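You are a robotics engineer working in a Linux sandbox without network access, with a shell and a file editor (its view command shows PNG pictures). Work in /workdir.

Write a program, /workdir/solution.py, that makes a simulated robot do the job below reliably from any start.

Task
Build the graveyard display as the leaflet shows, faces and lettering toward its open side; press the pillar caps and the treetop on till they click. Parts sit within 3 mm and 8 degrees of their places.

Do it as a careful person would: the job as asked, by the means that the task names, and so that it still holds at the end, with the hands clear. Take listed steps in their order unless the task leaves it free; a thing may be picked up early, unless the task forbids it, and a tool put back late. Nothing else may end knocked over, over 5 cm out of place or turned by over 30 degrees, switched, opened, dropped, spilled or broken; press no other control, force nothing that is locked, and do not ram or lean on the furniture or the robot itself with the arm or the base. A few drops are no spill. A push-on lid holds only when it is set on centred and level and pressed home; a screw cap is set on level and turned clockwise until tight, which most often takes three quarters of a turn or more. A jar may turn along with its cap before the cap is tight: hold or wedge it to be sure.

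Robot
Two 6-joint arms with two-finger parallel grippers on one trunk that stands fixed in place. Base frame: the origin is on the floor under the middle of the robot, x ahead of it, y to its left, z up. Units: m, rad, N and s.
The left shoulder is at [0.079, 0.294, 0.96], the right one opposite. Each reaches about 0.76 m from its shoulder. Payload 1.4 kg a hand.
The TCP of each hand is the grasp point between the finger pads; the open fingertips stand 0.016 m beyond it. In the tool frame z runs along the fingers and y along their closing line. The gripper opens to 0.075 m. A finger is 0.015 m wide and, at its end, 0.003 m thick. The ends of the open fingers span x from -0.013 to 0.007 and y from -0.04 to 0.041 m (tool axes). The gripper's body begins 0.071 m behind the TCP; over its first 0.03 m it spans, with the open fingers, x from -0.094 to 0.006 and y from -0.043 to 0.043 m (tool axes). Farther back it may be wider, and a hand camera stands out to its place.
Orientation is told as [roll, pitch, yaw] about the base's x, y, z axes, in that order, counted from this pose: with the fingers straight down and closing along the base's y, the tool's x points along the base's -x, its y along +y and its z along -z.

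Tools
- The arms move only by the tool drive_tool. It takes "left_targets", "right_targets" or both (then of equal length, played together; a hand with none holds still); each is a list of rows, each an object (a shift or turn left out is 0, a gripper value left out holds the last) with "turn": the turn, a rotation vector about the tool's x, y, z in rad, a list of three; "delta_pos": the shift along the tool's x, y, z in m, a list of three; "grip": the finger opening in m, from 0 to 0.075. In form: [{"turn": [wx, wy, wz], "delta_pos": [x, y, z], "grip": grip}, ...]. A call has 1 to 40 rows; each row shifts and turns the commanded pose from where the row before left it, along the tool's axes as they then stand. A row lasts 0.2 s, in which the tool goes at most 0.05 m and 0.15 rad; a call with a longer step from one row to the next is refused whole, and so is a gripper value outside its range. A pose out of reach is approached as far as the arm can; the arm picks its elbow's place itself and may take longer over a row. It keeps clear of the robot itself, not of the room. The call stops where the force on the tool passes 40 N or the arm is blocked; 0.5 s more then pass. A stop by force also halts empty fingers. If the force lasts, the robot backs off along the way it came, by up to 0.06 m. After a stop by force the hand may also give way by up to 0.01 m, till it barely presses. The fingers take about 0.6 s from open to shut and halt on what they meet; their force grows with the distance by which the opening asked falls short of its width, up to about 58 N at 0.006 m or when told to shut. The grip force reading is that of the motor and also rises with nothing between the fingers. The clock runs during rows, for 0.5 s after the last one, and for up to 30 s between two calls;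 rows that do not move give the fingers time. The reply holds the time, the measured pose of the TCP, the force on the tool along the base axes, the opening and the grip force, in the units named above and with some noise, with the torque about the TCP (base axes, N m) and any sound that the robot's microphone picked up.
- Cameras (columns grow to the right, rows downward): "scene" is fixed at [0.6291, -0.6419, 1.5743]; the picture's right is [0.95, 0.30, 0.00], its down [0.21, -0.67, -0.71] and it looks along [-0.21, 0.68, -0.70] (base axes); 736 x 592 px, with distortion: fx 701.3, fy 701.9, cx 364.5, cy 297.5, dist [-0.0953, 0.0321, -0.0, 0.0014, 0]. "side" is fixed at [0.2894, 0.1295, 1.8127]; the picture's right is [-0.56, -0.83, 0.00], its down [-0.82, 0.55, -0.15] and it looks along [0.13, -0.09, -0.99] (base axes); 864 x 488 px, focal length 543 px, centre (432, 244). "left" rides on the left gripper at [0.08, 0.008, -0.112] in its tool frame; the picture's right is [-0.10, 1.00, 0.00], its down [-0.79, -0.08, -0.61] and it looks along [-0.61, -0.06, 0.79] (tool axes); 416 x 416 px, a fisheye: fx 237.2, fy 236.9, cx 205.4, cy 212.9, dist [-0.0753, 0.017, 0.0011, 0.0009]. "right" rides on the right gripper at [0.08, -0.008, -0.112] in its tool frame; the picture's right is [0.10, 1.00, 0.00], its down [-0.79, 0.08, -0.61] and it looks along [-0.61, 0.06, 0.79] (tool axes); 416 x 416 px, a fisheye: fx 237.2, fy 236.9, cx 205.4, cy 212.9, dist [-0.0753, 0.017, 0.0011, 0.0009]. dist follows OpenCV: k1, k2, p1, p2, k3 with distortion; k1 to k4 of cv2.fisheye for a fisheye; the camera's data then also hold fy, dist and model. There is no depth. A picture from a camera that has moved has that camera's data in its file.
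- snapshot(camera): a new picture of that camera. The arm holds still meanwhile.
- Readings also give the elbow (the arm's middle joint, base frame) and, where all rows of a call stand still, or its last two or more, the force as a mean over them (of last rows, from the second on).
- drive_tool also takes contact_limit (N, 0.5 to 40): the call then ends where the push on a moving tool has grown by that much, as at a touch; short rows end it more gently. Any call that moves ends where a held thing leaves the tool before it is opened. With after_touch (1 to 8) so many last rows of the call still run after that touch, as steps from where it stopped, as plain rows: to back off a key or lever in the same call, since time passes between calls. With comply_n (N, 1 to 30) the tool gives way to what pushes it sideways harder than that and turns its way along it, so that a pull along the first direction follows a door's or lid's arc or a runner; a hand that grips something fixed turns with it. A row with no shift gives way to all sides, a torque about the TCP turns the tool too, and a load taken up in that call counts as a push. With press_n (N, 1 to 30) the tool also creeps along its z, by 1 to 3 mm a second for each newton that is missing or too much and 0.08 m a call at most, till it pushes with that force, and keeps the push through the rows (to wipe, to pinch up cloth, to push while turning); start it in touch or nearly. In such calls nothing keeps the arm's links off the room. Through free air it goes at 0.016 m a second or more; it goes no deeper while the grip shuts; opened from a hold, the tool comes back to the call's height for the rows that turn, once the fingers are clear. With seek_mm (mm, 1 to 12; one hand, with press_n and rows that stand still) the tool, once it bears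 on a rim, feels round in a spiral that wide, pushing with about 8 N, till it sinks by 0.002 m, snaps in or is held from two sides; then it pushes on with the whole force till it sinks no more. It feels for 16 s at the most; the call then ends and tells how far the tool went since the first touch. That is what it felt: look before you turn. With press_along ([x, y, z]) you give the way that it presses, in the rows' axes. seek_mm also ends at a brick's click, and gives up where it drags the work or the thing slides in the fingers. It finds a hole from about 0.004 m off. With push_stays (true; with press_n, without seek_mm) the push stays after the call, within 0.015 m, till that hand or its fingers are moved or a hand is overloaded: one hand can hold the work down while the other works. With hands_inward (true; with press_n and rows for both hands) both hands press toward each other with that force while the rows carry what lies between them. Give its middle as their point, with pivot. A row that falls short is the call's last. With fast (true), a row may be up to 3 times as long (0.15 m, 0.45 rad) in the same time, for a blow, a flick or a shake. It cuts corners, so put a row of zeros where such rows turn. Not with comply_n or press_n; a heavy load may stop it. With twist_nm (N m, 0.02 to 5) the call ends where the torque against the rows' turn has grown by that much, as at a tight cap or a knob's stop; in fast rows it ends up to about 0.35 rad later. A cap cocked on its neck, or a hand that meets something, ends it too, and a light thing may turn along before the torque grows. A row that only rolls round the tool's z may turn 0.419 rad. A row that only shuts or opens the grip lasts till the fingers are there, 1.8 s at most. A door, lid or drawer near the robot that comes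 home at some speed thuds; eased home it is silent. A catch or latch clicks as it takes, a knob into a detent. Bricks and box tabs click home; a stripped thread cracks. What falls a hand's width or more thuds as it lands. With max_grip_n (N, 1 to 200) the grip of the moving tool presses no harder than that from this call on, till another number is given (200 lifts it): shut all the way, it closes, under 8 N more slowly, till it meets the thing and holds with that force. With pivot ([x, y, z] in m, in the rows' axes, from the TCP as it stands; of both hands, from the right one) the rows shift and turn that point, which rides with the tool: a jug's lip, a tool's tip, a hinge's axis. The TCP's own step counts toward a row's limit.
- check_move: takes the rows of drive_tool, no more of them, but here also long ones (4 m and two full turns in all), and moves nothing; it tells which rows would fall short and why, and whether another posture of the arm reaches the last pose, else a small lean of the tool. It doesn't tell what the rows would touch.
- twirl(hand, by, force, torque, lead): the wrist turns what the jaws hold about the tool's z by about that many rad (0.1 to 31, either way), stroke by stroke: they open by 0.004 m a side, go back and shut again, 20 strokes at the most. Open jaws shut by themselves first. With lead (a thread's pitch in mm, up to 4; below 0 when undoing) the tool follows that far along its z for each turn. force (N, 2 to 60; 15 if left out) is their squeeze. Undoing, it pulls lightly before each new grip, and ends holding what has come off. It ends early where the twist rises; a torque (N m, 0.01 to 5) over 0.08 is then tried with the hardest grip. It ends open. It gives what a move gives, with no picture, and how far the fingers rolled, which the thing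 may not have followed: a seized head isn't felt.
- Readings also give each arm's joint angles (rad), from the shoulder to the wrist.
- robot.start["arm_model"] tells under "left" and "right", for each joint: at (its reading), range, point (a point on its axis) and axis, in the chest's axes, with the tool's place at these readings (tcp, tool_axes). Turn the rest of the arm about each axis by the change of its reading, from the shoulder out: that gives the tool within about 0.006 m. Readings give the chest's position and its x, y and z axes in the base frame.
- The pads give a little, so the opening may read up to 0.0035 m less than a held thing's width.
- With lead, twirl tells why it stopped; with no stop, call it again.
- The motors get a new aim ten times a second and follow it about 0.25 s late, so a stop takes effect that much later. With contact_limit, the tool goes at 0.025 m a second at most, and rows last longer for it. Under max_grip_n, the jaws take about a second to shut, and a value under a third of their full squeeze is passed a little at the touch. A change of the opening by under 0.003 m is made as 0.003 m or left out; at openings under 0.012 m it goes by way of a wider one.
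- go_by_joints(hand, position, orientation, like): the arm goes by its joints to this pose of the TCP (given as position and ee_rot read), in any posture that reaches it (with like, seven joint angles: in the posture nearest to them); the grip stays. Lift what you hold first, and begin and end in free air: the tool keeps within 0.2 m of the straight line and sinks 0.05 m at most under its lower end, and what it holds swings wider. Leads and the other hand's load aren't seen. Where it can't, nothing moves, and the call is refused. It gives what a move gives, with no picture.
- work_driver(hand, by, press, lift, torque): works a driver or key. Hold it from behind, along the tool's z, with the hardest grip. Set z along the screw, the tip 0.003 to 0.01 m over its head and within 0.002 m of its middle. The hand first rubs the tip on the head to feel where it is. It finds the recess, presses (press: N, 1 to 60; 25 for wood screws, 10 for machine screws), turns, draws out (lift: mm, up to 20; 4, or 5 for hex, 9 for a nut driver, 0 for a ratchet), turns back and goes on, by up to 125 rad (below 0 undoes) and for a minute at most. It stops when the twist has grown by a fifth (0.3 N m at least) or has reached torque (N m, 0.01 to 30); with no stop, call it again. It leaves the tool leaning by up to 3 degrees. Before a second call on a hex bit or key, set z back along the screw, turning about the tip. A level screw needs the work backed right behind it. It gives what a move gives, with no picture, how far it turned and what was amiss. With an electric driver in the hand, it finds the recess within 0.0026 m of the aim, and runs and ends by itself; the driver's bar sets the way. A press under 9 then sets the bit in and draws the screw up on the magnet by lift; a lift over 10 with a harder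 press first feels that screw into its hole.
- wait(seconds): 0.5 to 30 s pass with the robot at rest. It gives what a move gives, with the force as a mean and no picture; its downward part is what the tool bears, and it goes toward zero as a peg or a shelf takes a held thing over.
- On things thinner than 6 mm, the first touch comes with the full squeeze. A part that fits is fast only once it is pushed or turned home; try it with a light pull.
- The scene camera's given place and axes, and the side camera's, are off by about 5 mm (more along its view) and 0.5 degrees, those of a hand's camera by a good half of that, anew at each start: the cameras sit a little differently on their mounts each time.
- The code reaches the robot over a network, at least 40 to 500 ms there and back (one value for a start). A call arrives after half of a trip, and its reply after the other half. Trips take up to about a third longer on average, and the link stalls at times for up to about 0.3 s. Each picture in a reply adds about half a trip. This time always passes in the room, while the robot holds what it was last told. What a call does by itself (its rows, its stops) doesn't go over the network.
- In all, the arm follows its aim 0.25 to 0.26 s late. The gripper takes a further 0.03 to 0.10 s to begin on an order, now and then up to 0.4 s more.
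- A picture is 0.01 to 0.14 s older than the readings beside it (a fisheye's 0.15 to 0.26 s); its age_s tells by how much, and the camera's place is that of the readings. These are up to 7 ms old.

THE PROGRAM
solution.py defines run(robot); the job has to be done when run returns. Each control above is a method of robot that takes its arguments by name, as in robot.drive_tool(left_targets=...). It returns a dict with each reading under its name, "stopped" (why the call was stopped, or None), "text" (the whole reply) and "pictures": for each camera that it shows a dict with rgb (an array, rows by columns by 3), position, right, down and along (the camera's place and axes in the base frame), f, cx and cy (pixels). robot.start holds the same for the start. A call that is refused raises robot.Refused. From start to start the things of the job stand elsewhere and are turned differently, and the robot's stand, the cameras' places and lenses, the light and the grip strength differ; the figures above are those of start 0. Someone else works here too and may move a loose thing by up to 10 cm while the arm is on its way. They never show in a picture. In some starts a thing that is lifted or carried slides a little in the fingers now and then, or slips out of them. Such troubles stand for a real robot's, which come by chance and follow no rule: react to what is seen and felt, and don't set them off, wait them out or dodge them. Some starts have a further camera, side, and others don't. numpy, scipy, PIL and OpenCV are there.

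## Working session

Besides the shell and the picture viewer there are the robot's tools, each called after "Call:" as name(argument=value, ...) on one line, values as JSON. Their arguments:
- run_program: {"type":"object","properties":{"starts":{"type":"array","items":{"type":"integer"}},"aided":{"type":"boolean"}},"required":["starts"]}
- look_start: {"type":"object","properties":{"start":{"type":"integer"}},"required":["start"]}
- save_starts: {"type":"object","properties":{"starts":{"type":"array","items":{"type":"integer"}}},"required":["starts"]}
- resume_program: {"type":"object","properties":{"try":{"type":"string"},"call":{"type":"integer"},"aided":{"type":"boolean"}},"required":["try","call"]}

Start 0 reads:
t: 0.0
left_position: [0.3409, 0.2019, 0.9583]
left_ee_rot: [0.0, -0.009, -0.002]
left_ft_force: [-0.3, 0.9, 0.3]
left_ft_torque: [0.03, 0.02, -0.02]
left_finger_gap: 0.0749
left_grip_force: 0.0
left_joint angles: [0.295, 0.251, 0.0, 1.627, 1.255, 1.574, 0.293]
left_elbow: [0.1419, 0.275, 1.2159]
right_position: [0.2815, -0.4333, 1.0152]
right_ee_rot: [-0.004, 0.007, -0.006]
right_ft_force: [0.5, -0.3, 0.4]
right_ft_torque: [-0.01, 0.01, -0.02]
right_finger_gap: 0.0749
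right_grip_force: 0.0
right_joint angles: [-0.463, 0.106, 0.0, 1.574, 1.466, 1.578, -0.457]
right_elbow: [0.1032, -0.321, 1.2231]
chest position: [0.0001, 0.0001, 0.96]
chest axes: [[1.0, 0.0, 0.0], [0.0, 1.0, 0.0], [0.0, 0.0, 1.0]]
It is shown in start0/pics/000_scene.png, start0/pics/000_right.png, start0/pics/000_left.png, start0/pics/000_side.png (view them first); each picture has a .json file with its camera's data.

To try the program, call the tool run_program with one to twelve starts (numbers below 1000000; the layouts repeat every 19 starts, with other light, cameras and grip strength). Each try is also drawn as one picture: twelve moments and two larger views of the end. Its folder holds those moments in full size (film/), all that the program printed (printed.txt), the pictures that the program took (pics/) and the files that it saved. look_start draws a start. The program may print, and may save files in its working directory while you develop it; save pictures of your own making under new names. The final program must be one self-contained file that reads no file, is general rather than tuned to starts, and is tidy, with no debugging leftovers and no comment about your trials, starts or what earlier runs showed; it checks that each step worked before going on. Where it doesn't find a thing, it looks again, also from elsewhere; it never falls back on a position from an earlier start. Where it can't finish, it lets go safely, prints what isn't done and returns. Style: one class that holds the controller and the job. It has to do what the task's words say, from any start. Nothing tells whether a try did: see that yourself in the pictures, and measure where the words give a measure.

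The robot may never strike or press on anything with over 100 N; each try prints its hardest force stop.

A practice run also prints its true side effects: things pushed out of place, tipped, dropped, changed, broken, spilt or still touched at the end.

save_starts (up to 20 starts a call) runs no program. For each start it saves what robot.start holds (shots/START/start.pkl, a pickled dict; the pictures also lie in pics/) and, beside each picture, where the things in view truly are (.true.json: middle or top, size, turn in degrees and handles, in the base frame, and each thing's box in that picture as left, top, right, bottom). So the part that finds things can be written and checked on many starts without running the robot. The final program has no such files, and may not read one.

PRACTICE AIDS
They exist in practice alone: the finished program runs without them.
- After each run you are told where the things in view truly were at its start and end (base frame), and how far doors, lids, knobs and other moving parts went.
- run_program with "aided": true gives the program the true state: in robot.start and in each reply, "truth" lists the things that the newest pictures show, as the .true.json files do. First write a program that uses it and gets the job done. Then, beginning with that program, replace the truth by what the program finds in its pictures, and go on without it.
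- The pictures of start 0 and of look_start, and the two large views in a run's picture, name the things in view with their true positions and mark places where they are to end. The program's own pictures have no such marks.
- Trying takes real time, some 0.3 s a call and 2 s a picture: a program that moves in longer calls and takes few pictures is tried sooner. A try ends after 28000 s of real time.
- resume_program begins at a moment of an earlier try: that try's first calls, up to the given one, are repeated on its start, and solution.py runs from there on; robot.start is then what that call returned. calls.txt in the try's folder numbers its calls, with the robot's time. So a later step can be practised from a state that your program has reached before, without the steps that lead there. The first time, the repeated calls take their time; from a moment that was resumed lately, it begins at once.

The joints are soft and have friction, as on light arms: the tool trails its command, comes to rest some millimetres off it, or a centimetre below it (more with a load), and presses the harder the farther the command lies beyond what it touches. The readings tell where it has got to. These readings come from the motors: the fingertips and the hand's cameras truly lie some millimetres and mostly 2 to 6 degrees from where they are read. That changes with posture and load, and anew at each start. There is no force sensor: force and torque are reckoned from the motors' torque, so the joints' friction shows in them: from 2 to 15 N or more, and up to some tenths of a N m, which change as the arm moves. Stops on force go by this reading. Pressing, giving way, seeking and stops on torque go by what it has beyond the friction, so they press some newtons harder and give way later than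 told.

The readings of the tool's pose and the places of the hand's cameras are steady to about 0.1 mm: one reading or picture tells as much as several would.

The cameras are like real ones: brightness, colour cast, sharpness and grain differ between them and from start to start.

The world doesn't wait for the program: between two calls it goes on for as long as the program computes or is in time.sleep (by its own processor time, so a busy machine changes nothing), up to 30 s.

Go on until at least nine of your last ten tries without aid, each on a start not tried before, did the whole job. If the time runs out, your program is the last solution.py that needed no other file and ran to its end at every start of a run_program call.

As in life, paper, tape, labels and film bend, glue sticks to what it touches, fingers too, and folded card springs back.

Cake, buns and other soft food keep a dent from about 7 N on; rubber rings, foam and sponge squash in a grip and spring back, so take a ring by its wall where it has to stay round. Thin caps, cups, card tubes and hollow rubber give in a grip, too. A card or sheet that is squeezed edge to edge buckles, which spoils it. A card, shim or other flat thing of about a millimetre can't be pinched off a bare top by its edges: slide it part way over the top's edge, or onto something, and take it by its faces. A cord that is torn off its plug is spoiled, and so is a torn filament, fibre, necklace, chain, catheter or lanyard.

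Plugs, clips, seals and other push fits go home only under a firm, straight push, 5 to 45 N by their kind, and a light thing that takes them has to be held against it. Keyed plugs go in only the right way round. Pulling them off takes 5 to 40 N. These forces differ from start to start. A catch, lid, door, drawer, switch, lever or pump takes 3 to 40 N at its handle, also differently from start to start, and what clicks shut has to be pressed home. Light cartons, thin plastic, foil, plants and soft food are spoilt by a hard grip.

```bash
cd /workdir; ls -laR . | head -100; for f in start0/pics/*.json; do echo $f; cat $f; echo; done; nproc; free -g; python3 -c "import cv2, numpy, scipy; print(cv2.__version__, numpy.__version__, scipy.__version__)"; pip list 2>/dev/null
```

```text
.:
total 16
drwxr-xr-x  4 agent agent 4096 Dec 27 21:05 .
drwxr-xr-x 22 root  root  4096 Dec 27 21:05 ..
drwxr-xr-x  2 agent agent 4096 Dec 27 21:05 pics
drwxr-xr-x  3 agent agent 4096 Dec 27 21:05 start0

./pics:
total 8
drwxr-xr-x 2 agent agent 4096 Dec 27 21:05 .
drwxr-xr-x 4 agent agent 4096 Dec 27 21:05 ..

./start0:
total 12
drwxr-xr-x 3 agent agent 4096 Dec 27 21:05 .
drwxr-xr-x 4 agent agent 4096 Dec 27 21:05 ..
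drwxr-xr-x 2 agent agent 4096 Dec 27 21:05 pics

./start0/pics:
total 1692
drwxr-xr-x 2 agent agent   4096 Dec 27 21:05 .
drwxr-xr-x 3 agent agent   4096 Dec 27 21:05 ..
-rw-r--r-- 1 agent agent    272 Jan  1  1970 000_left.json
-rw-r--r-- 1 agent agent 291657 Jan  1  1970 000_left.png
-rw-r--r-- 1 agent agent    275 Jan  1  1970 000_right.json
-rw-r--r-- 1 agent agent 217610 Jan  1  1970 000_right.png
-rw-r--r-- 1 agent agent    274 Jan  1  1970 000_scene.json
-rw-r--r-- 1 agent agent 575318 Jan  1  1970 000_scene.png
-rw-r--r-- 1 agent agent    199 Jan  1  1970 000_side.json
-rw-r--r-- 1 agent agent 613146 Jan  1  1970 000_side.png
start0/pics/000_left.json
{"position": [0.2591, 0.2111, 1.0688], "right": [0.0978, 0.9952, 0.0007], "down": [0.7823, -0.0773, 0.6182], "along": [0.6152, -0.06, -0.7861], "f": 237.2, "cx": 205.4, "cy": 212.9, "fy": 236.9, "dist": [-0.0753, 0.017, 0.0011, 0.0009], "model": "fisheye", "age_s": 0.207}
start0/pics/000_right.json
{"position": [0.2019, -0.4392, 1.1269], "right": [-0.0938, 0.9956, -0.0034], "down": [0.7925, 0.0767, 0.6051], "along": [0.6027, 0.0542, -0.7961], "f": 237.2, "cx": 205.4, "cy": 212.9, "fy": 236.9, "dist": [-0.0753, 0.017, 0.0011, 0.0009], "model": "fisheye", "age_s": 0.169}
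start0/pics/000_scene.json
{"position": [0.6291, -0.6419, 1.5743], "right": [0.9543, 0.2989, 0.0], "down": [0.2094, -0.6687, -0.7135], "along": [-0.2132, 0.6809, -0.7007], "f": 701.3, "cx": 364.5, "cy": 297.5, "fy": 701.9, "dist": [-0.0953, 0.0321, -0.0, 0.0014, 0], "model": "radial", "age_s": 0.023}
start0/pics/000_side.json
{"position": [0.2894, 0.1295, 1.8127], "right": [-0.5588, -0.8293, 0.0], "down": [-0.8194, 0.5522, -0.1541], "along": [0.1278, -0.0861, -0.9881], "f": 543.3, "cx": 432.0, "cy": 244.0, "age_s": 0.036}
2
               total        used        free      shared  buff/cache   available
Mem:               3           0           3           0           0           3
Swap:              0           0           0
4.12.0 2.3.5 1.16.1
```

View /workdir/start0/pics/000_scene.png

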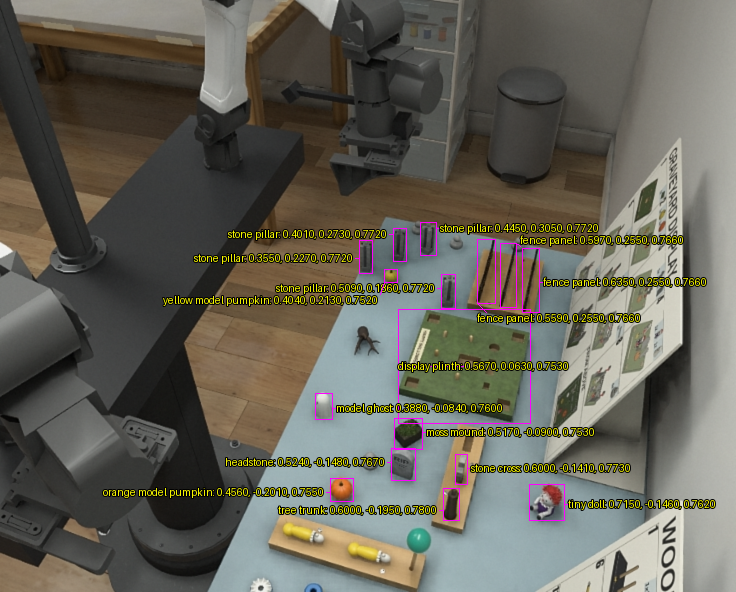

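View /workdir/start0/pics/000_right.png

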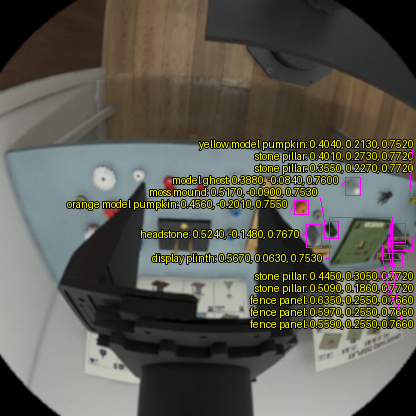

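View /workdir/start0/pics/000_left.png

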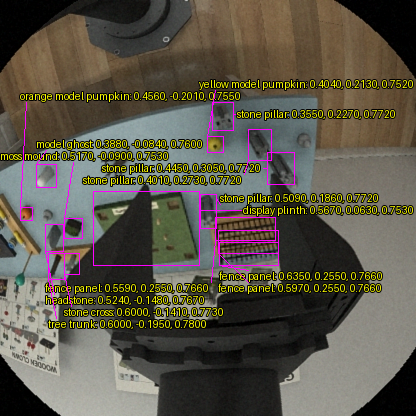

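View /workdir/start0/pics/000_side.png

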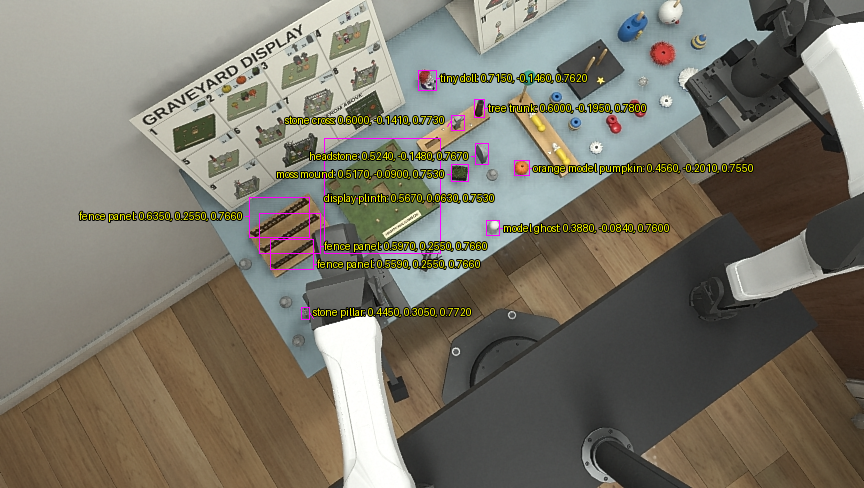

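Call:
save_starts(starts=[0,1,2,3,4,5,6,7,8,9,10,11,12,13,14,15,16,17,18])

```text
shots/0: start.pkl, pics/000_scene.true.json, pics/000_right.true.json, pics/000_left.true.json, pics/000_side.true.json
shots/1: start.pkl, pics/000_scene.true.json, pics/000_right.true.json, pics/000_left.true.json, pics/000_side.true.json
shots/2: start.pkl, pics/000_scene.true.json, pics/000_right.true.json, pics/000_left.true.json, pics/000_side.true.json
shots/3: start.pkl, pics/000_scene.true.json, pics/000_right.true.json, pics/000_left.true.json, pics/000_side.true.json
shots/4: start.pkl, pics/000_scene.true.json, pics/000_right.true.json, pics/000_left.true.json, pics/000_side.true.json
shots/5: start.pkl, pics/000_scene.true.json, pics/000_right.true.json, pics/000_left.true.json, pics/000_side.true.json
shots/6: start.pkl, pics/000_scene.true.json, pics/000_right.true.json, pics/000_left.true.json, pics/000_side.true.json
shots/7: start.pkl, pics/000_scene.true.json, pics/000_right.true.json, pics/000_left.true.json, pics/000_side.true.json
shots/8: start.pkl, pics/000_scene.true.json, pics/000_right.true.json, pics/000_left.true.json, pics/000_side.true.json
shots/9: start.pkl, pics/000_scene.true.json, pics/000_right.true.json, pics/000_left.true.json, pics/000_side.true.json
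shots/10: start.pkl, pics/000_scene.true.json, pics/000_right.true.json, pics/000_left.true.json, pics/000_side.true.json
shots/11: start.pkl, pics/000_scene.true.json, pics/000_right.true.json, pics/000_left.true.json, pics/000_side.true.json
shots/12: start.pkl, pics/000_scene.true.json, pics/000_right.true.json, pics/000_left.true.json, pics/000_side.true.json
shots/13: start.pkl, pics/000_scene.true.json, pics/000_right.true.json, pics/000_left.true.json, pics/000_side.true.json
shots/14: start.pkl, pics/000_scene.true.json, pics/000_right.true.json, pics/000_left.true.json, pics/000_side.true.json
shots/15: start.pkl, pics/000_scene.true.json, pics/000_right.true.json, pics/000_left.true.json, pics/000_side.true.json
shots/16: start.pkl, pics/000_scene.true.json, pics/000_right.true.json, pics/000_left.true.json, pics/000_side.true.json
shots/17: start.pkl, pics/000_scene.true.json, pics/000_right.true.json, pics/000_left.true.json, pics/000_side.true.json
shots/18: start.pkl, pics/000_scene.true.json, pics/000_right.true.json, pics/000_left.true.json, pics/000_side.true.json
```

Call:
look_start(start=1)

```text
t: 0.0
left_position: [0.3128, 0.1096, 0.96]
left_ee_rot: [-0.01, 0.007, -0.007]
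left_ft_force: [0.5, 0.6, -0.9]
left_ft_torque: [0.02, -0.03, -0.03]
left_finger_gap: 0.075
left_grip_force: 0.1
left_joint angles: [0.565, 0.311, 0.0, 1.545, 1.285, 1.559, 0.559]
left_elbow: [0.1451, 0.246, 1.2111]
right_position: [0.3415, -0.1995, 0.9799]
right_ee_rot: [0.009, -0.009, 0.002]
right_ft_force: [0.0, 0.3, 0.7]
right_ft_torque: [-0.03, -0.02, -0.03]
right_finger_gap: 0.075
right_grip_force: 0.0
right_joint angles: [0.297, 0.251, 0.0, 1.539, 1.339, 1.566, 0.295]
right_elbow: [0.1419, -0.275, 1.2161]
chest position: [-0.0001, -0.0, 0.96]
chest axes: [[1.0, 0.0, 0.0], [0.0, 1.0, 0.0], [0.0, 0.0, 1.0]]
pictures: runs/002_start1/pics/000_scene.png, runs/002_start1/pics/000_right.png, runs/002_start1/pics/000_left.png, runs/002_start1/pics/000_side.png
```

```bash
cd /workdir; ls -R shots/0 runs; cat shots/0/pics/000_scene.true.json; echo; cat shots/0/pics/000_side.true.json; echo; python3 -c "
import pickle
d=pickle.load(open('shots/0/start.pkl','rb'))
for k,v in d.items():
    if k=='pictures':
        for c,p in v.items(): print(c,{a:(b if a!='rgb' else b.shape) for a,b in p.items()})
    else: print(k,v)
"
```

```text
runs:
002_start1

runs/002_start1:
pics

runs/002_start1/pics:
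000_left.json
000_left.png
000_right.json
000_right.png
000_scene.json
000_scene.png
000_side.json
000_side.png

shots/0:
pics
start.pkl

shots/0/pics:
000_left.json
000_left.png
000_left.true.json
000_right.json
000_right.png
000_right.true.json
000_scene.json
000_scene.png
000_scene.true.json
000_side.json
000_side.png
000_side.true.json
{"time_s": 0.0, "things": [{"name": "display plinth", "centre": [0.567, 0.063, 0.753], "size": [0.168, 0.168, 0.027], "yaw": -90.0, "tilt": 0, "foot_top_z": [0.74, 0.767], "box": [398, 309, 530, 423]}, {"name": "stone pillar", "centre": [0.355, 0.227, 0.772], "size": [0.018, 0.018, 0.065], "yaw": 8.0, "tilt": 0, "foot_top_z": [0.74, 0.805], "box": [359, 240, 372, 273]}, {"name": "stone pillar", "centre": [0.445, 0.305, 0.772], "size": [0.018, 0.018, 0.065], "yaw": 159.0, "tilt": 0, "foot_top_z": [0.74, 0.805], "box": [420, 222, 436, 255]}, {"name": "stone pillar", "centre": [0.509, 0.186, 0.772], "size": [0.018, 0.018, 0.065], "yaw": 110.0, "tilt": 0, "foot_top_z": [0.74, 0.805], "box": [441, 274, 455, 308]}, {"name": "stone pillar", "centre": [0.401, 0.273, 0.772], "size": [0.018, 0.018, 0.065], "yaw": 6.0, "tilt": 0, "foot_top_z": [0.74, 0.805], "box": [393, 228, 406, 261]}, {"name": "fence panel", "centre": [0.635, 0.255, 0.766], "size": [0.125, 0.004, 0.044], "yaw": -90.0, "tilt": 0, "foot_top_z": [0.744, 0.788], "box": [522, 248, 539, 312]}, {"name": "fence panel", "centre": [0.597, 0.255, 0.766], "size": [0.125, 0.004, 0.044], "yaw": -90.0, "tilt": 0, "foot_top_z": [0.744, 0.788], "box": [500, 243, 516, 307]}, {"name": "fence panel", "centre": [0.559, 0.255, 0.766], "size": [0.125, 0.004, 0.044], "yaw": -90.0, "tilt": 0, "foot_top_z": [0.744, 0.788], "box": [477, 239, 495, 303]}, {"name": "headstone", "centre": [0.524, -0.148, 0.767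], "size": [0.03, 0.01, 0.055], "yaw": -7.0, "tilt": 0, "foot_top_z": [0.74, 0.795], "box": [391, 448, 415, 480]}, {"name": "stone cross", "centre": [0.6, -0.141, 0.773], "size": [0.028, 0.008, 0.058], "yaw": -90.0, "tilt": 0, "foot_top_z": [0.744, 0.802], "box": [455, 454, 467, 484]}, {"name": "tree trunk", "centre": [0.6, -0.195, 0.78], "size": [0.016, 0.016, 0.071], "yaw": -90.0, "tilt": 0, "foot_top_z": [0.744, 0.815], "box": [443, 488, 459, 520]}, {"name": "moss mound", "centre": [0.517, -0.09, 0.753], "size": [0.024, 0.032, 0.027], "yaw": -38.0, "tilt": 0, "foot_top_z": [0.74, 0.767], "box": [394, 418, 422, 449]}, {"name": "orange model pumpkin", "centre": [0.456, -0.201, 0.755], "size": [0.03, 0.03, 0.029], "yaw": -29.0, "tilt": 0, "foot_top_z": [0.74, 0.769], "box": [330, 478, 353, 501]}, {"name": "yellow model pumpkin", "centre": [0.404, 0.213, 0.752], "size": [0.023, 0.023, 0.024], "yaw": -120.0, "tilt": 0, "foot_top_z": [0.74, 0.764], "box": [384, 269, 397, 282]}, {"name": "model ghost", "centre": [0.388, -0.084, 0.76], "size": [0.024, 0.024, 0.039], "yaw": -57.0, "tilt": 0, "foot_top_z": [0.74, 0.779], "box": [315, 393, 332, 419]}, {"name": "tiny doll", "centre": [0.715, -0.146, 0.762], "size": [0.023, 0.028, 0.045], "yaw": -45.0, "tilt": 0, "foot_top_z": [0.739, 0.785], "box": [529, 484, 564, 520]}]}
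{"time_s": 0.0, "things": [{"name": "display plinth", "centre": [0.567, 0.063, 0.753], "size": [0.168, 0.168, 0.027], "yaw": -90.0, "tilt": 0, "foot_top_z": [0.74, 0.767], "box": [324, 138, 440, 253]}, {"name": "stone pillar", "centre": [0.355, 0.227, 0.772], "size": [0.018, 0.018, 0.065], "yaw": 8.0, "tilt": 0, "foot_top_z": [0.74, 0.805]}, {"name": "stone pillar", "centre": [0.445, 0.305, 0.772], "size": [0.018, 0.018, 0.065], "yaw": 159.0, "tilt": 0, "foot_top_z": [0.74, 0.805], "box": [301, 307, 309, 319]}, {"name": "stone pillar", "centre": [0.509, 0.186, 0.772], "size": [0.018, 0.018, 0.065], "yaw": 110.0, "tilt": 0, "foot_top_z": [0.74, 0.805]}, {"name": "stone pillar", "centre": [0.401, 0.273, 0.772], "size": [0.018, 0.018, 0.065], "yaw": 6.0, "tilt": 0, "foot_top_z": [0.74, 0.805]}, {"name": "fence panel", "centre": [0.635, 0.255, 0.766], "size": [0.125, 0.004, 0.044], "yaw": -90.0, "tilt": 0, "foot_top_z": [0.744, 0.788], "box": [249, 197, 309, 237]}, {"name": "fence panel", "centre": [0.597, 0.255, 0.766], "size": [0.125, 0.004, 0.044], "yaw": -90.0, "tilt": 0, "foot_top_z": [0.744, 0.788], "box": [259, 213, 320, 253]}, {"name": "fence panel", "centre": [0.559, 0.255, 0.766], "size": [0.125, 0.004, 0.044], "yaw": -90.0, "tilt": 0, "foot_top_z": [0.744, 0.788], "box": [270, 239, 313, 269]}, {"name": "headstone", "centre": [0.524, -0.148, 0.767], "size": [0.03, 0.01, 0.055], "yaw": -7.0, "tilt": 0, "foot_top_z": [0.74, 0.795], "box": [475, 143, 488, 164]}, {"name": "stone cross", "centre": [0.6, -0.141, 0.773], "size": [0.028, 0.008, 0.058], "yaw": -90.0, "tilt": 0, "foot_top_z": [0.744, 0.802], "box": [451, 115, 464, 130]}, {"name": "tree trunk", "centre": [0.6, -0.195, 0.78], "size": [0.016, 0.016, 0.071], "yaw": -90.0, "tilt": 0, "foot_top_z": [0.744, 0.815],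 "box": [474, 99, 484, 117]}, {"name": "moss mound", "centre": [0.517, -0.09, 0.753], "size": [0.024, 0.032, 0.027], "yaw": -38.0, "tilt": 0, "foot_top_z": [0.74, 0.767], "box": [451, 164, 468, 181]}, {"name": "orange model pumpkin", "centre": [0.456, -0.201, 0.755], "size": [0.03, 0.03, 0.029], "yaw": -29.0, "tilt": 0, "foot_top_z": [0.74, 0.769], "box": [514, 160, 529, 175]}, {"name": "yellow model pumpkin", "centre": [0.404, 0.213, 0.752], "size": [0.023, 0.023, 0.024], "yaw": -120.0, "tilt": 0, "foot_top_z": [0.74, 0.764]}, {"name": "model ghost", "centre": [0.388, -0.084, 0.76], "size": [0.024, 0.024, 0.039], "yaw": -57.0, "tilt": 0, "foot_top_z": [0.74, 0.779], "box": [486, 220, 499, 235]}, {"name": "tiny doll", "centre": [0.715, -0.146, 0.762], "size": [0.023, 0.028, 0.045], "yaw": -45.0, "tilt": 0, "foot_top_z": [0.739, 0.785], "box": [418, 70, 436, 90]}]}
stopped None
text t: 0.0
left_position: [0.3409, 0.2019, 0.9583]
left_ee_rot: [0.0, -0.009, -0.002]
left_ft_force: [-0.3, 0.9, 0.3]
left_ft_torque: [0.03, 0.02, -0.02]
left_finger_gap: 0.0749
left_grip_force: 0.0
left_joint angles: [0.295, 0.251, 0.0, 1.627, 1.255, 1.574, 0.293]
left_elbow: [0.1419, 0.275, 1.2159]
right_position: [0.2815, -0.4333, 1.0152]
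right_ee_rot: [-0.004, 0.007, -0.006]
right_ft_force: [0.5, -0.3, 0.4]
right_ft_torque: [-0.01, 0.01, -0.02]
right_finger_gap: 0.0749
right_grip_force: 0.0
right_joint angles: [-0.463, 0.106, 0.0, 1.574, 1.466, 1.578, -0.457]
right_elbow: [0.1032, -0.321, 1.2231]
chest position: [0.0001, 0.0001, 0.96]
chest axes: [[1.0, 0.0, 0.0], [0.0, 1.0, 0.0], [0.0, 0.0, 1.0]]
t 0.0
left_position [0.3409, 0.2019, 0.9583]
left_ee_rot [0.0, -0.009, -0.002]
left_ft_force [-0.3, 0.9, 0.3]
left_ft_torque [0.03, 0.02, -0.02]
left_finger_gap 0.0749
left_grip_force 0.0
left_joint angles [0.295, 0.251, 0.0, 1.627, 1.255, 1.574, 0.293]
left_elbow [0.1419, 0.275, 1.2159]
right_position [0.2815, -0.4333, 1.0152]
right_ee_rot [-0.004, 0.007, -0.006]
right_ft_force [0.5, -0.3, 0.4]
right_ft_torque [-0.01, 0.01, -0.02]
right_finger_gap 0.0749
right_grip_force 0.0
right_joint angles [-0.463, 0.106, 0.0, 1.574, 1.466, 1.578, -0.457]
right_elbow [0.1032, -0.321, 1.2231]
chest position [0.0001, 0.0001, 0.96]
chest axes [[1.0, 0.0, 0.0], [0.0, 1.0, 0.0], [0.0, 0.0, 1.0]]
scene {'position': array([ 0.6291, -0.6419,  1.5743]), 'right': array([0.9543, 0.2989, 0.    ]), 'down': array([ 0.2094, -0.6687, -0.7135]), 'along': array([-0.2132,  0.6809, -0.7007]), 'f': 701.3, 'cx': 364.5, 'cy': 297.5, 'fy': 701.9, 'dist': array([-0.0953,  0.0321, -0.    ,  0.0014,  0.    ]), 'model': 'radial', 'age_s': 0.023, 'rgb': (592, 736, 3)}
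right {'position': array([ 0.2019, -0.4392,  1.1269]), 'right': array([-0.0938,  0.9956, -0.0034]), 'down': array([0.7925, 0.0767, 0.6051]), 'along': array([ 0.6027,  0.0542, -0.7961]), 'f': 237.2, 'cx': 205.4, 'cy': 212.9, 'fy': 236.9, 'dist': array([-0.0753,  0.017 ,  0.0011,  0.0009]), 'model': 'fisheye', 'age_s': 0.169, 'rgb': (416, 416, 3)}
left {'position': array([0.2591, 0.2111, 1.0688]), 'right': array([9.780e-02, 9.952e-01, 7.000e-04]), 'down': array([ 0.7823, -0.0773,  0.6182]), 'along': array([ 0.6152, -0.06  , -0.7861]), 'f': 237.2, 'cx': 205.4, 'cy': 212.9, 'fy': 236.9, 'dist': array([-0.0753,  0.017 ,  0.0011,  0.0009]), 'model': 'fisheye', 'age_s': 0.207, 'rgb': (416, 416, 3)}
side {'position': array([0.2894, 0.1295, 1.8127]), 'right': array([-0.5588, -0.8293,  0.    ]), 'down': array([-0.8194,  0.5522, -0.1541]), 'along': array([ 0.1278, -0.0861, -0.9881]), 'f': 543.3, 'cx': 432.0, 'cy': 244.0, 'age_s': 0.036, 'rgb': (488, 864, 3)}
arm_model {'left': {'at': [0.29461, 0.25133, 0.0, 1.62665, 1.25489, 1.57411, 0.29356], 'range': [[-2.58309, 3.01942], [-1.53589, 2.05949], [0.0, 0.0], [0.03491, 3.05433], [-1.53589, 1.53589], [0.03491, 3.10669], [-2.05949, 2.05949]], 'point': [[0.06, 0.3, -0.0409], [0.0791, 0.2942, 0.0], [0.0791, 0.2942, 0.0], [0.142, 0.2751, 0.2557], [0.3828, 0.202, 0.2388], [0.4212, 0.1904, 0.1651], [0.3837, 0.2019, 0.1295]], 'axis': [[0.0, 0.0, -1.0], [0.2904, 0.9569, 0.0], [0.0, 0.0, 0.0], [0.2904, 0.9569, 0.0], [0.2904, 0.9569, 0.0], [0.9569, -0.2904, 0.0086], [-0.0092, -0.0006, 1.0]], 'slides': [False, False, False, False, False, False, False], 'tcp': [0.341, 0.202, -0.0019], 'tool_axes': [[-1.0, 0.001, -0.0092], [0.001, 1.0, 0.0006], [0.0092, 0.0006, -1.0]]}, 'right': {'at': [-0.46234, 0.10629, 0.0, 1.57464, 1.46538, 1.57743, -0.45797],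 'range': [[-2.58309, 3.01942], [-1.53589, 2.05949], [0.0, 0.0], [0.03491, 3.05433], [-1.53589, 1.53589], [0.03491, 3.10669], [-2.05949, 2.05949]], 'point': [[0.06, -0.3, -0.0409], [0.0779, -0.3089, 0.0], [0.0779, -0.3089, 0.0], [0.103, -0.3214, 0.2625], [0.3268, -0.4329, 0.2952], [0.3619, -0.4504, 0.2211], [0.3263, -0.4329, 0.1859]], 'axis': [[0.0, 0.0, 1.0], [0.446, 0.895, 0.0], [0.0, 0.0, 0.0], [0.446, 0.895, 0.0], [0.446, 0.895, 0.0], [-0.895, 0.446, 0.0046], [-0.007, -0.0038, -1.0]], 'slides': [False, False, False, False, False, False, False], 'tcp': [0.2813, -0.4333, 0.0553], 'tool_axes': [[-1.0, 0.0044, 0.007], [0.0044, 1.0, -0.0039], [-0.007, -0.0038, -1.0]]}}
```

View /workdir/runs/002_start1/pics/000_scene.png

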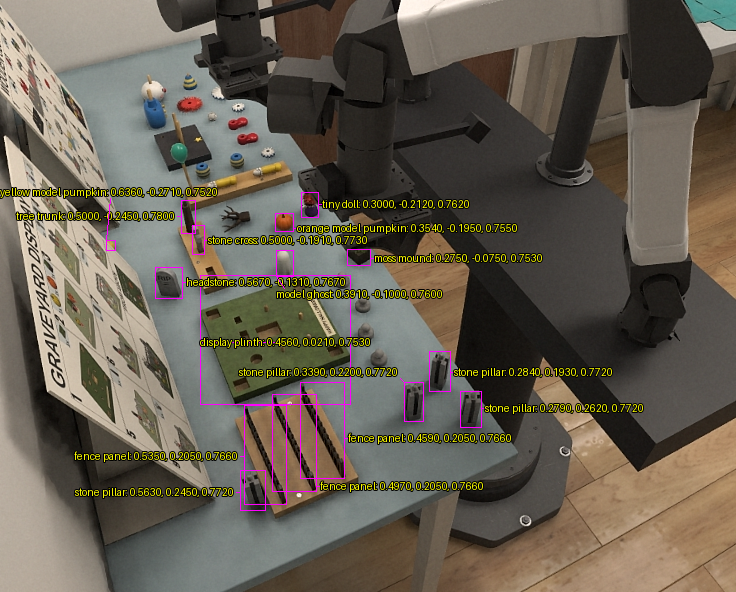

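View /workdir/runs/002_start1/pics/000_side.png

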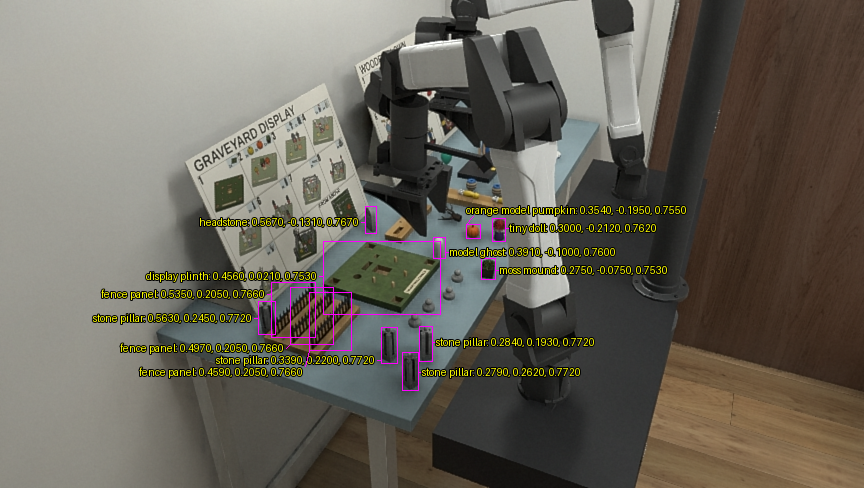

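```bash
cd /workdir; mkdir -p tmp tools; cat > tools/tile.py <<'EOF'
import cv2, numpy as np, sys
def tile(ims, cols, labels=None, size=None):
    if size: ims=[cv2.resize(i,size,interpolation=cv2.INTER_AREA if i.shape[1]>size[0] else cv2.INTER_CUBIC) for i in ims]
    h=max(i.shape[0] for i in ims); w=max(i.shape[1] for i in ims)
    rows=(len(ims)+cols-1)//cols
    out=np.zeros((rows*h,cols*w,3),np.uint8)
    for k,i in enumerate(ims):
        r,c=divmod(k,cols)
        if i.ndim==2: i=cv2.cvtColor(i,cv2.COLOR_GRAY2BGR)
        out[r*h:r*h+i.shape[0],c*w:c*w+i.shape[1]]=i
        if labels: cv2.putText(out,str(labels[k]),(c*w+4,r*h+16),cv2.FONT_HERSHEY_SIMPLEX,0.55,(0,255,255),2)
    return out
if __name__=='__main__':
    out=sys.argv[1]; cols=int(sys.argv[2]); s=float(sys.argv[3])
    ims=[cv2.imread(f) for f in sys.argv[4:]]
    ims=[cv2.resize(i,None,fx=s,fy=s,interpolation=cv2.INTER_AREA if s<1 else cv2.INTER_CUBIC) for i in ims]
    cv2.imwrite(out,tile(ims,cols,[f.split('/')[-1][:-4] if 'shots' not in f else f.split('/')[1] for f in sys.argv[4:]]))
EOF
python3 tools/tile.py tmp/a.png 3 0.8 shots/{2,3,4,5,6,7,8,9,10}/pics/000_scene.png
python3 - <<'EOF'
import pickle,json,glob,numpy as np
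for s in range(19):
    d=pickle.load(open(f'shots/{s}/start.pkl','rb'))
    print(s,d['left_position'],d['right_position'],{c:(p['rgb'].shape[:2],np.round(p['position'],2).tolist(),p['f']) for c,p in d['pictures'].items() if c in('scene','side')}, [(p['f'],p['cx'],p['cy'],p['rgb'].shape[0]) for c,p in d['pictures'].items() if c in('left',)])
names=set()
for s in range(19):
    th={}
    for f in glob.glob(f'shots/{s}/pics/*.true.json'):
        for t in json.load(open(f))['things']:
            th[(t['name'],tuple(t['centre']))]=t
    print('--',s, '; '.join(f"{t['name'].replace('model ','').replace('stone ','')} {t['centre'][0]:.3f},{t['centre'][1]:.3f},{t['yaw']:.0f}" for k,t in sorted(th.items())), 'z',set(t['foot_top_z'][0] for t in th.values() if 'plinth' in t['name']))
    for t in th.values(): names.add((t['name'],tuple(t['size'])))
for n in sorted(names): print(n)
EOF
```

```text
0 [0.3409, 0.2019, 0.9583] [0.2815, -0.4333, 1.0152] {'scene': ((592, 736), [0.63, -0.64, 1.57], 701.3), 'side': ((488, 864), [0.29, 0.13, 1.81], 543.3)} [(237.2, 205.4, 212.9, 416)]
1 [0.3128, 0.1096, 0.96] [0.3415, -0.1995, 0.9799] {'scene': ((592, 736), [0.6, 0.61, 1.47], 658.0), 'side': ((488, 864), [-0.08, 0.95, 1.5], 670.4)} [(237.2, 205.4, 212.9, 416)]
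2 [0.375, 0.2617, 0.9584] [0.2714, -0.0441, 0.9583] {'scene': ((592, 736), [-0.21, 1.04, 1.5], 715.4), 'side': ((488, 864), [0.43, -0.64, 1.33], 580.7)} [(237.2, 205.4, 212.9, 416)]
3 [0.2233, 0.5025, 0.9955] [0.2711, -0.0487, 0.9932] {'scene': ((592, 736), [0.57, 0.57, 1.61], 580.4), 'side': ((488, 864), [-0.17, -0.67, 2.22], 670.4)} [(237.2, 205.4, 212.9, 416)]
4 [0.3328, 0.2136, 0.958] [0.2873, -0.4211, 0.9905] {'scene': ((592, 736), [0.65, 0.64, 1.6], 572.2), 'side': ((488, 864), [0.15, -0.55, 1.63], 490.3)} [(237.2, 205.4, 212.9, 416)]
5 [0.2648, 0.4573, 0.9564] [0.3507, -0.1806, 0.9584] {'scene': ((592, 736), [0.6, 0.68, 1.57], 711.7), 'side': ((488, 864), [0.27, 0.02, 1.82], 555.1)} [(237.2, 205.4, 212.9, 416)]
6 [0.3663, 0.2931, 0.9587] [0.2967, -0.4018, 0.9569] {'scene': ((592, 736), [0.28, -0.57, 1.6], 715.4), 'side': ((488, 864), [0.68, 0.58, 1.6], 622.0)} [(237.2, 205.4, 212.9, 416)]
7 [0.3071, 0.1379, 0.958] [0.3046, -0.1375, 0.9816] {'scene': ((592, 736), [0.65, -1.06, 1.65], 715.4), 'side': ((488, 864), [1.07, -0.5, 1.44], 608.3)} [(237.2, 205.4, 212.9, 416)]
8 [0.3008, 0.5498, 0.9595] [0.3093, -0.1262, 0.9587] {'scene': ((592, 736), [0.66, -0.28, 1.59], 604.8), 'side': ((488, 864), [0.2, 0.65, 1.62], 518.2)} [(237.2, 205.4, 212.9, 416)]
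9 [0.2555, 0.4716, 0.9577] [0.3162, -0.1123, 0.9586] {'scene': ((592, 736), [0.48, 0.91, 1.37], 715.4), 'side': ((488, 864), [0.21, -0.67, 1.37], 634.8)} [(237.2, 205.4, 212.9, 416)]
10 [0.256, 0.469, 1.0188] [0.3183, -0.1099, 0.9903] {'scene': ((592, 736), [0.31, 0.62, 1.62], 696.2), 'side': ((488, 864), [0.55, 1.17, 1.54], 670.4)} [(237.2, 205.4, 212.9, 416)]
11 [0.3067, 0.5444, 0.9597] [0.3172, -0.1101, 0.9586] {'scene': ((592, 736), [0.6, -0.58, 1.4], 613.7), 'side': ((488, 864), [0.24, 0.21, 1.81], 584.8)} [(237.2, 205.4, 212.9, 416)]
12 [0.3478, 0.188, 0.9586] [0.3241, -0.0795, 0.9596] {'scene': ((592, 736), [0.52, 0.76, 1.4], 677.8), 'side': ((488, 864), [-0.0, 1.16, 1.29], 670.4)} [(237.2, 205.4, 212.9, 416)]
13 [0.3074, 0.1341, 0.9587] [0.3225, -0.0927, 0.9589] {'scene': ((592, 736), [0.58, 0.73, 1.38], 620.4), 'side': ((488, 864), [-0.21, -0.46, 1.38], 670.4)} [(237.2, 205.4, 212.9, 416)]
14 [0.2621, 0.4682, 1.0132] [0.3063, -0.1298, 0.9864] {'scene': ((592, 736), [0.39, -0.6, 1.37], 628.7), 'side': ((488, 864), [0.57, 0.76, 1.51], 625.4)} [(237.2, 205.4, 212.9, 416)]
15 [0.2689, 0.452, 0.9582] [0.2555, -0.4732, 0.9581] {'scene': ((592, 736), [0.24, -0.54, 1.69], 671.4), 'side': ((488, 864), [0.26, 0.52, 1.69], 670.4)} [(237.2, 205.4, 212.9, 416)]
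16 [0.3233, 0.2293, 1.0068] [0.2815, -0.4367, 0.9983] {'scene': ((592, 736), [0.44, 0.79, 1.36], 658.4), 'side': ((488, 864), [-0.11, 1.35, 1.71], 670.4)} [(237.2, 205.4, 212.9, 416)]
17 [0.3289, 0.223, 0.9576] [0.2976, -0.4044, 0.9562] {'scene': ((592, 736), [0.66, 0.71, 1.47], 586.4), 'side': ((488, 864), [-0.05, 0.9, 1.69], 670.4)} [(237.2, 205.4, 212.9, 416)]
18 [0.2657, 0.4593, 0.9563] [0.3541, -0.1738, 0.9585] {'scene': ((592, 736), [0.56, 0.78, 1.42], 656.1), 'side': ((488, 864), [0.19, 0.32, 1.7], 595.8)} [(237.2, 205.4, 212.9, 416)]
-- 0 display plinth 0.567,0.063,-90; fence panel 0.559,0.255,-90; fence panel 0.597,0.255,-90; fence panel 0.635,0.255,-90; headstone 0.524,-0.148,-7; ghost 0.388,-0.084,-57; moss mound 0.517,-0.090,-38; orange pumpkin 0.456,-0.201,-29; cross 0.600,-0.141,-90; pillar 0.355,0.227,8; pillar 0.401,0.273,6; pillar 0.445,0.305,159; pillar 0.509,0.186,110; tiny doll 0.715,-0.146,-45; tree trunk 0.600,-0.195,-90; yellow pumpkin 0.404,0.213,-120 z {0.74}
-- 1 display plinth 0.456,0.021,-91; fence panel 0.459,0.205,-90; fence panel 0.497,0.205,-90; fence panel 0.535,0.205,-90; headstone 0.567,-0.131,146; ghost 0.391,-0.100,51; moss mound 0.275,-0.075,-167; orange pumpkin 0.354,-0.195,-104; cross 0.500,-0.191,-90; pillar 0.279,0.262,-115; pillar 0.284,0.193,37; pillar 0.339,0.220,169; pillar 0.563,0.245,86; tiny doll 0.300,-0.212,9; tree trunk 0.500,-0.245,-90; yellow pumpkin 0.636,-0.271,127 z {0.74}
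-- 2 display plinth 0.498,0.115,-92; fence panel 0.459,0.305,-90; fence panel 0.497,0.305,-90; fence panel 0.535,0.305,-90; headstone 0.546,-0.015,-30; ghost 0.361,0.032,139; moss mound 0.307,0.011,-82; orange pumpkin 0.304,0.173,-43; cross 0.500,-0.091,-90; pillar 0.278,0.394,77; pillar 0.293,0.256,135; pillar 0.356,0.293,171; pillar 0.368,0.201,-70; tiny doll 0.287,-0.097,135; tree trunk 0.500,-0.145,-90; yellow pumpkin 0.308,0.062,-43 z {0.74}
-- 3 display plinth 0.494,0.046,-89; fence panel 0.459,0.255,-90; fence panel 0.497,0.255,-90; fence panel 0.535,0.255,-90; headstone 0.425,-0.131,92; ghost 0.368,-0.076,-90; moss mound 0.274,-0.113,-52; orange pumpkin 0.325,-0.113,-89; cross 0.500,-0.141,-90; pillar 0.267,0.292,152; pillar 0.285,0.210,-171; pillar 0.321,0.288,-166; pillar 0.405,0.186,-5; tiny doll 0.572,-0.122,-49; tree trunk 0.500,-0.195,-90; yellow pumpkin 0.403,-0.198,-156 z {0.74}
-- 4 display plinth 0.520,0.167,-92; fence panel 0.509,0.355,-90; fence panel 0.547,0.355,-90; fence panel 0.585,0.355,-90; headstone 0.495,0.009,91; ghost 0.351,0.150,-175; moss mound 0.433,-0.120,-119; orange pumpkin 0.369,-0.081,141; cross 0.550,-0.041,-90; pillar 0.327,0.304,-155; pillar 0.385,0.191,154; pillar 0.440,0.357,-11; pillar 0.617,0.284,-142; tiny doll 0.591,0.040,-76; tree trunk 0.550,-0.095,-90; yellow pumpkin 0.345,-0.002,-145 z {0.74}
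-- 5 display plinth 0.589,0.019,-84; fence panel 0.559,0.205,-90; fence panel 0.597,0.205,-90; fence panel 0.635,0.205,-90; headstone 0.712,-0.264,-148; ghost 0.658,-0.222,-119; moss mound 0.458,-0.101,85; orange pumpkin 0.390,-0.070,146; cross 0.600,-0.191,-90; pillar 0.429,0.196,-172; pillar 0.446,0.264,17; pillar 0.461,0.156,29; pillar 0.463,0.009,-19; tiny doll 0.655,-0.303,-24; tree trunk 0.600,-0.245,-90; yellow pumpkin 0.485,-0.268,-168 z {0.74}
-- 6 display plinth 0.574,0.132,-89; fence panel 0.559,0.305,-90; fence panel 0.597,0.305,-90; fence panel 0.635,0.305,-90; headstone 0.645,-0.223,-15; ghost 0.738,-0.182,156; moss mound 0.649,-0.002,-114; orange pumpkin 0.520,0.252,160; cross 0.600,-0.091,-90; pillar 0.425,0.283,27; pillar 0.457,0.176,67; pillar 0.458,0.242,-128; pillar 0.706,0.357,-50; tiny doll 0.449,0.011,-155; tree trunk 0.600,-0.145,-90; yellow pumpkin 0.476,0.337,94 z {0.74}
-- 7 display plinth 0.609,0.001,-40; fence panel 0.462,0.116,-45; fence panel 0.489,0.143,-45; fence panel 0.516,0.170,-45; headstone 0.564,0.166,111; ghost 0.448,0.022,160; moss mound 0.427,-0.088,-79; orange pumpkin 0.559,-0.238,52; cross 0.771,-0.135,-45; pillar 0.350,0.056,129; pillar 0.377,0.105,14; pillar 0.496,-0.080,-39; pillar 0.537,0.310,-75; tiny doll 0.581,-0.190,87; tree trunk 0.810,-0.173,-45; yellow pumpkin 0.621,-0.224,99 z {0.74}
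-- 8 display plinth 0.595,0.121,-93; fence panel 0.559,0.305,-90; fence panel 0.597,0.305,-90; fence panel 0.635,0.305,-90; headstone 0.454,-0.126,-126; ghost 0.543,0.000,-116; moss mound 0.431,-0.070,176; orange pumpkin 0.390,-0.019,92; cross 0.600,-0.091,-90; pillar 0.396,0.236,110; pillar 0.419,0.390,149; pillar 0.464,0.301,-54; pillar 0.500,0.363,-5; tiny doll 0.494,-0.020,-154; tree trunk 0.600,-0.145,-90; yellow pumpkin 0.468,0.127,-55 z {0.74}
-- 9 display plinth 0.615,0.004,-85; fence panel 0.609,0.205,-90; fence panel 0.647,0.205,-90; fence panel 0.685,0.205,-90; headstone 0.492,0.065,-175; ghost 0.493,-0.012,170; moss mound 0.531,-0.196,-41; orange pumpkin 0.438,-0.261,-95; cross 0.650,-0.191,-90; pillar 0.442,0.208,154; pillar 0.491,0.225,-103; pillar 0.534,0.183,24; pillar 0.804,0.235,28; tiny doll 0.569,-0.251,-30; tree trunk 0.650,-0.245,-90; yellow pumpkin 0.439,-0.032,-13 z {0.74}
-- 10 display plinth 0.645,0.046,-95; fence panel 0.609,0.255,-90; fence panel 0.647,0.255,-90; fence panel 0.685,0.255,-90; headstone 0.413,0.189,-87; ghost 0.528,-0.136,107; moss mound 0.472,0.119,68; orange pumpkin 0.528,-0.189,-29; cross 0.650,-0.141,-90; pillar 0.464,0.190,2; pillar 0.523,0.325,10; pillar 0.525,0.167,-103; pillar 0.550,0.267,120; tiny doll 0.710,-0.094,-59; tree trunk 0.650,-0.195,-90; yellow pumpkin 0.529,-0.086,-163 z {0.74}
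-- 11 display plinth 0.545,0.077,-97; fence panel 0.559,0.255,-90; fence panel 0.597,0.255,-90; fence panel 0.635,0.255,-90; headstone 0.483,-0.145,-160; ghost 0.411,-0.134,99; moss mound 0.664,-0.060,73; orange pumpkin 0.398,0.046,96; cross 0.600,-0.141,-90; pillar 0.375,0.270,3; pillar 0.444,0.347,5; pillar 0.454,0.225,66; pillar 0.676,0.336,88; tiny doll 0.668,-0.181,165; tree trunk 0.600,-0.195,-90; yellow pumpkin 0.385,0.112,1 z {0.74}
-- 12 display plinth 0.452,0.124,-89; fence panel 0.459,0.305,-90; fence panel 0.497,0.305,-90; fence panel 0.535,0.305,-90; headstone 0.521,-0.247,119; ghost 0.304,-0.001,-12; moss mound 0.573,0.123,-12; orange pumpkin 0.377,-0.045,12; cross 0.500,-0.091,-90; pillar 0.309,0.263,-4; pillar 0.350,0.243,163; pillar 0.404,0.416,75; pillar 0.606,0.354,-170; tiny doll 0.314,0.182,-76; tree trunk 0.500,-0.145,-90; yellow pumpkin 0.571,0.043,-152 z {0.74}
-- 13 display plinth 0.376,0.064,-86; fence panel 0.409,0.255,-90; fence panel 0.447,0.255,-90; fence panel 0.485,0.255,-90; headstone 0.375,-0.125,29; ghost 0.363,-0.236,-176; moss mound 0.235,0.027,-140; orange pumpkin 0.294,-0.089,-107; cross 0.450,-0.141,-90; pillar 0.293,0.188,-106; pillar 0.313,0.292,161; pillar 0.544,0.345,-51; pillar 0.590,0.304,29; tiny doll 0.354,-0.168,-3; tree trunk 0.450,-0.195,-90; yellow pumpkin 0.509,-0.147,106 z {0.74}
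-- 14 display plinth 0.628,0.050,-85; fence panel 0.609,0.255,-90; fence panel 0.647,0.255,-90; fence panel 0.685,0.255,-90; headstone 0.491,-0.072,-62; ghost 0.506,0.252,99; moss mound 0.440,-0.180,-103; orange pumpkin 0.589,-0.103,155; cross 0.650,-0.141,-90; pillar 0.470,0.090,-4; pillar 0.473,0.355,-124; pillar 0.475,-0.022,-178; pillar 0.518,0.202,145; tiny doll 0.445,-0.126,-110; tree trunk 0.650,-0.195,-90; yellow pumpkin 0.431,-0.014,-44 z {0.74}
-- 15 display plinth 0.605,-0.022,82; fence panel 0.609,0.155,-90; fence panel 0.647,0.155,-90; fence panel 0.685,0.155,-90; headstone 0.443,-0.177,121; ghost 0.448,-0.104,-173; moss mound 0.554,-0.244,33; orange pumpkin 0.461,-0.039,-43; cross 0.650,-0.241,-90; pillar 0.458,0.188,-152; pillar 0.484,0.118,-16; pillar 0.485,0.028,-173; pillar 0.531,0.159,28; tiny doll 0.460,-0.274,-44; tree trunk 0.650,-0.295,-90; yellow pumpkin 0.694,-0.209,82 z {0.74}
-- 16 display plinth 0.546,0.081,-92; fence panel 0.509,0.255,-90; fence panel 0.547,0.255,-90; fence panel 0.585,0.255,-90; headstone 0.481,-0.067,153; ghost 0.471,-0.113,-153; moss mound 0.363,0.001,126; orange pumpkin 0.439,-0.196,-5; cross 0.550,-0.141,-90; pillar 0.357,0.262,-5; pillar 0.418,0.228,111; pillar 0.448,0.307,26; pillar 0.662,0.352,143; tiny doll 0.368,-0.140,-112; tree trunk 0.550,-0.195,-90; yellow pumpkin 0.613,-0.160,120 z {0.74}
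-- 17 display plinth 0.567,0.113,-90; fence panel 0.559,0.305,-90; fence panel 0.597,0.305,-90; fence panel 0.635,0.305,-90; headstone 0.485,0.231,-91; ghost 0.640,-0.183,-165; moss mound 0.447,0.149,-76; orange pumpkin 0.386,-0.088,97; cross 0.600,-0.091,-90; pillar 0.413,0.227,-149; pillar 0.499,-0.020,74; pillar 0.503,0.348,-59; pillar 0.507,0.285,-49; tiny doll 0.645,-0.011,-144; tree trunk 0.600,-0.145,-90; yellow pumpkin 0.378,-0.159,-115 z {0.74}
-- 18 display plinth 0.532,0.053,-88; fence panel 0.509,0.255,-90; fence panel 0.547,0.255,-90; fence panel 0.585,0.255,-90; headstone 0.390,-0.119,172; ghost 0.449,0.190,-137; moss mound 0.377,-0.012,-31; orange pumpkin 0.436,-0.174,153; cross 0.550,-0.141,-90; pillar 0.329,0.241,118; pillar 0.420,0.243,129; pillar 0.433,0.291,-168; pillar 0.696,0.331,-170; tiny doll 0.594,-0.071,-107; tree trunk 0.550,-0.195,-90; yellow pumpkin 0.334,-0.124,95 z {0.74}
('display plinth', (0.168, 0.168, 0.027))
('fence panel', (0.125, 0.004, 0.044))
('headstone', (0.03, 0.01, 0.055))
('model ghost', (0.024, 0.024, 0.039))
('moss mound', (0.024, 0.032, 0.027))
('orange model pumpkin', (0.03, 0.03, 0.029))
('stone cross', (0.028, 0.008, 0.058))
('stone pillar', (0.018, 0.018, 0.065))
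('tiny doll', (0.023, 0.028, 0.045))
('tree trunk', (0.016, 0.016, 0.071))
('yellow model pumpkin', (0.023, 0.023, 0.024))
```

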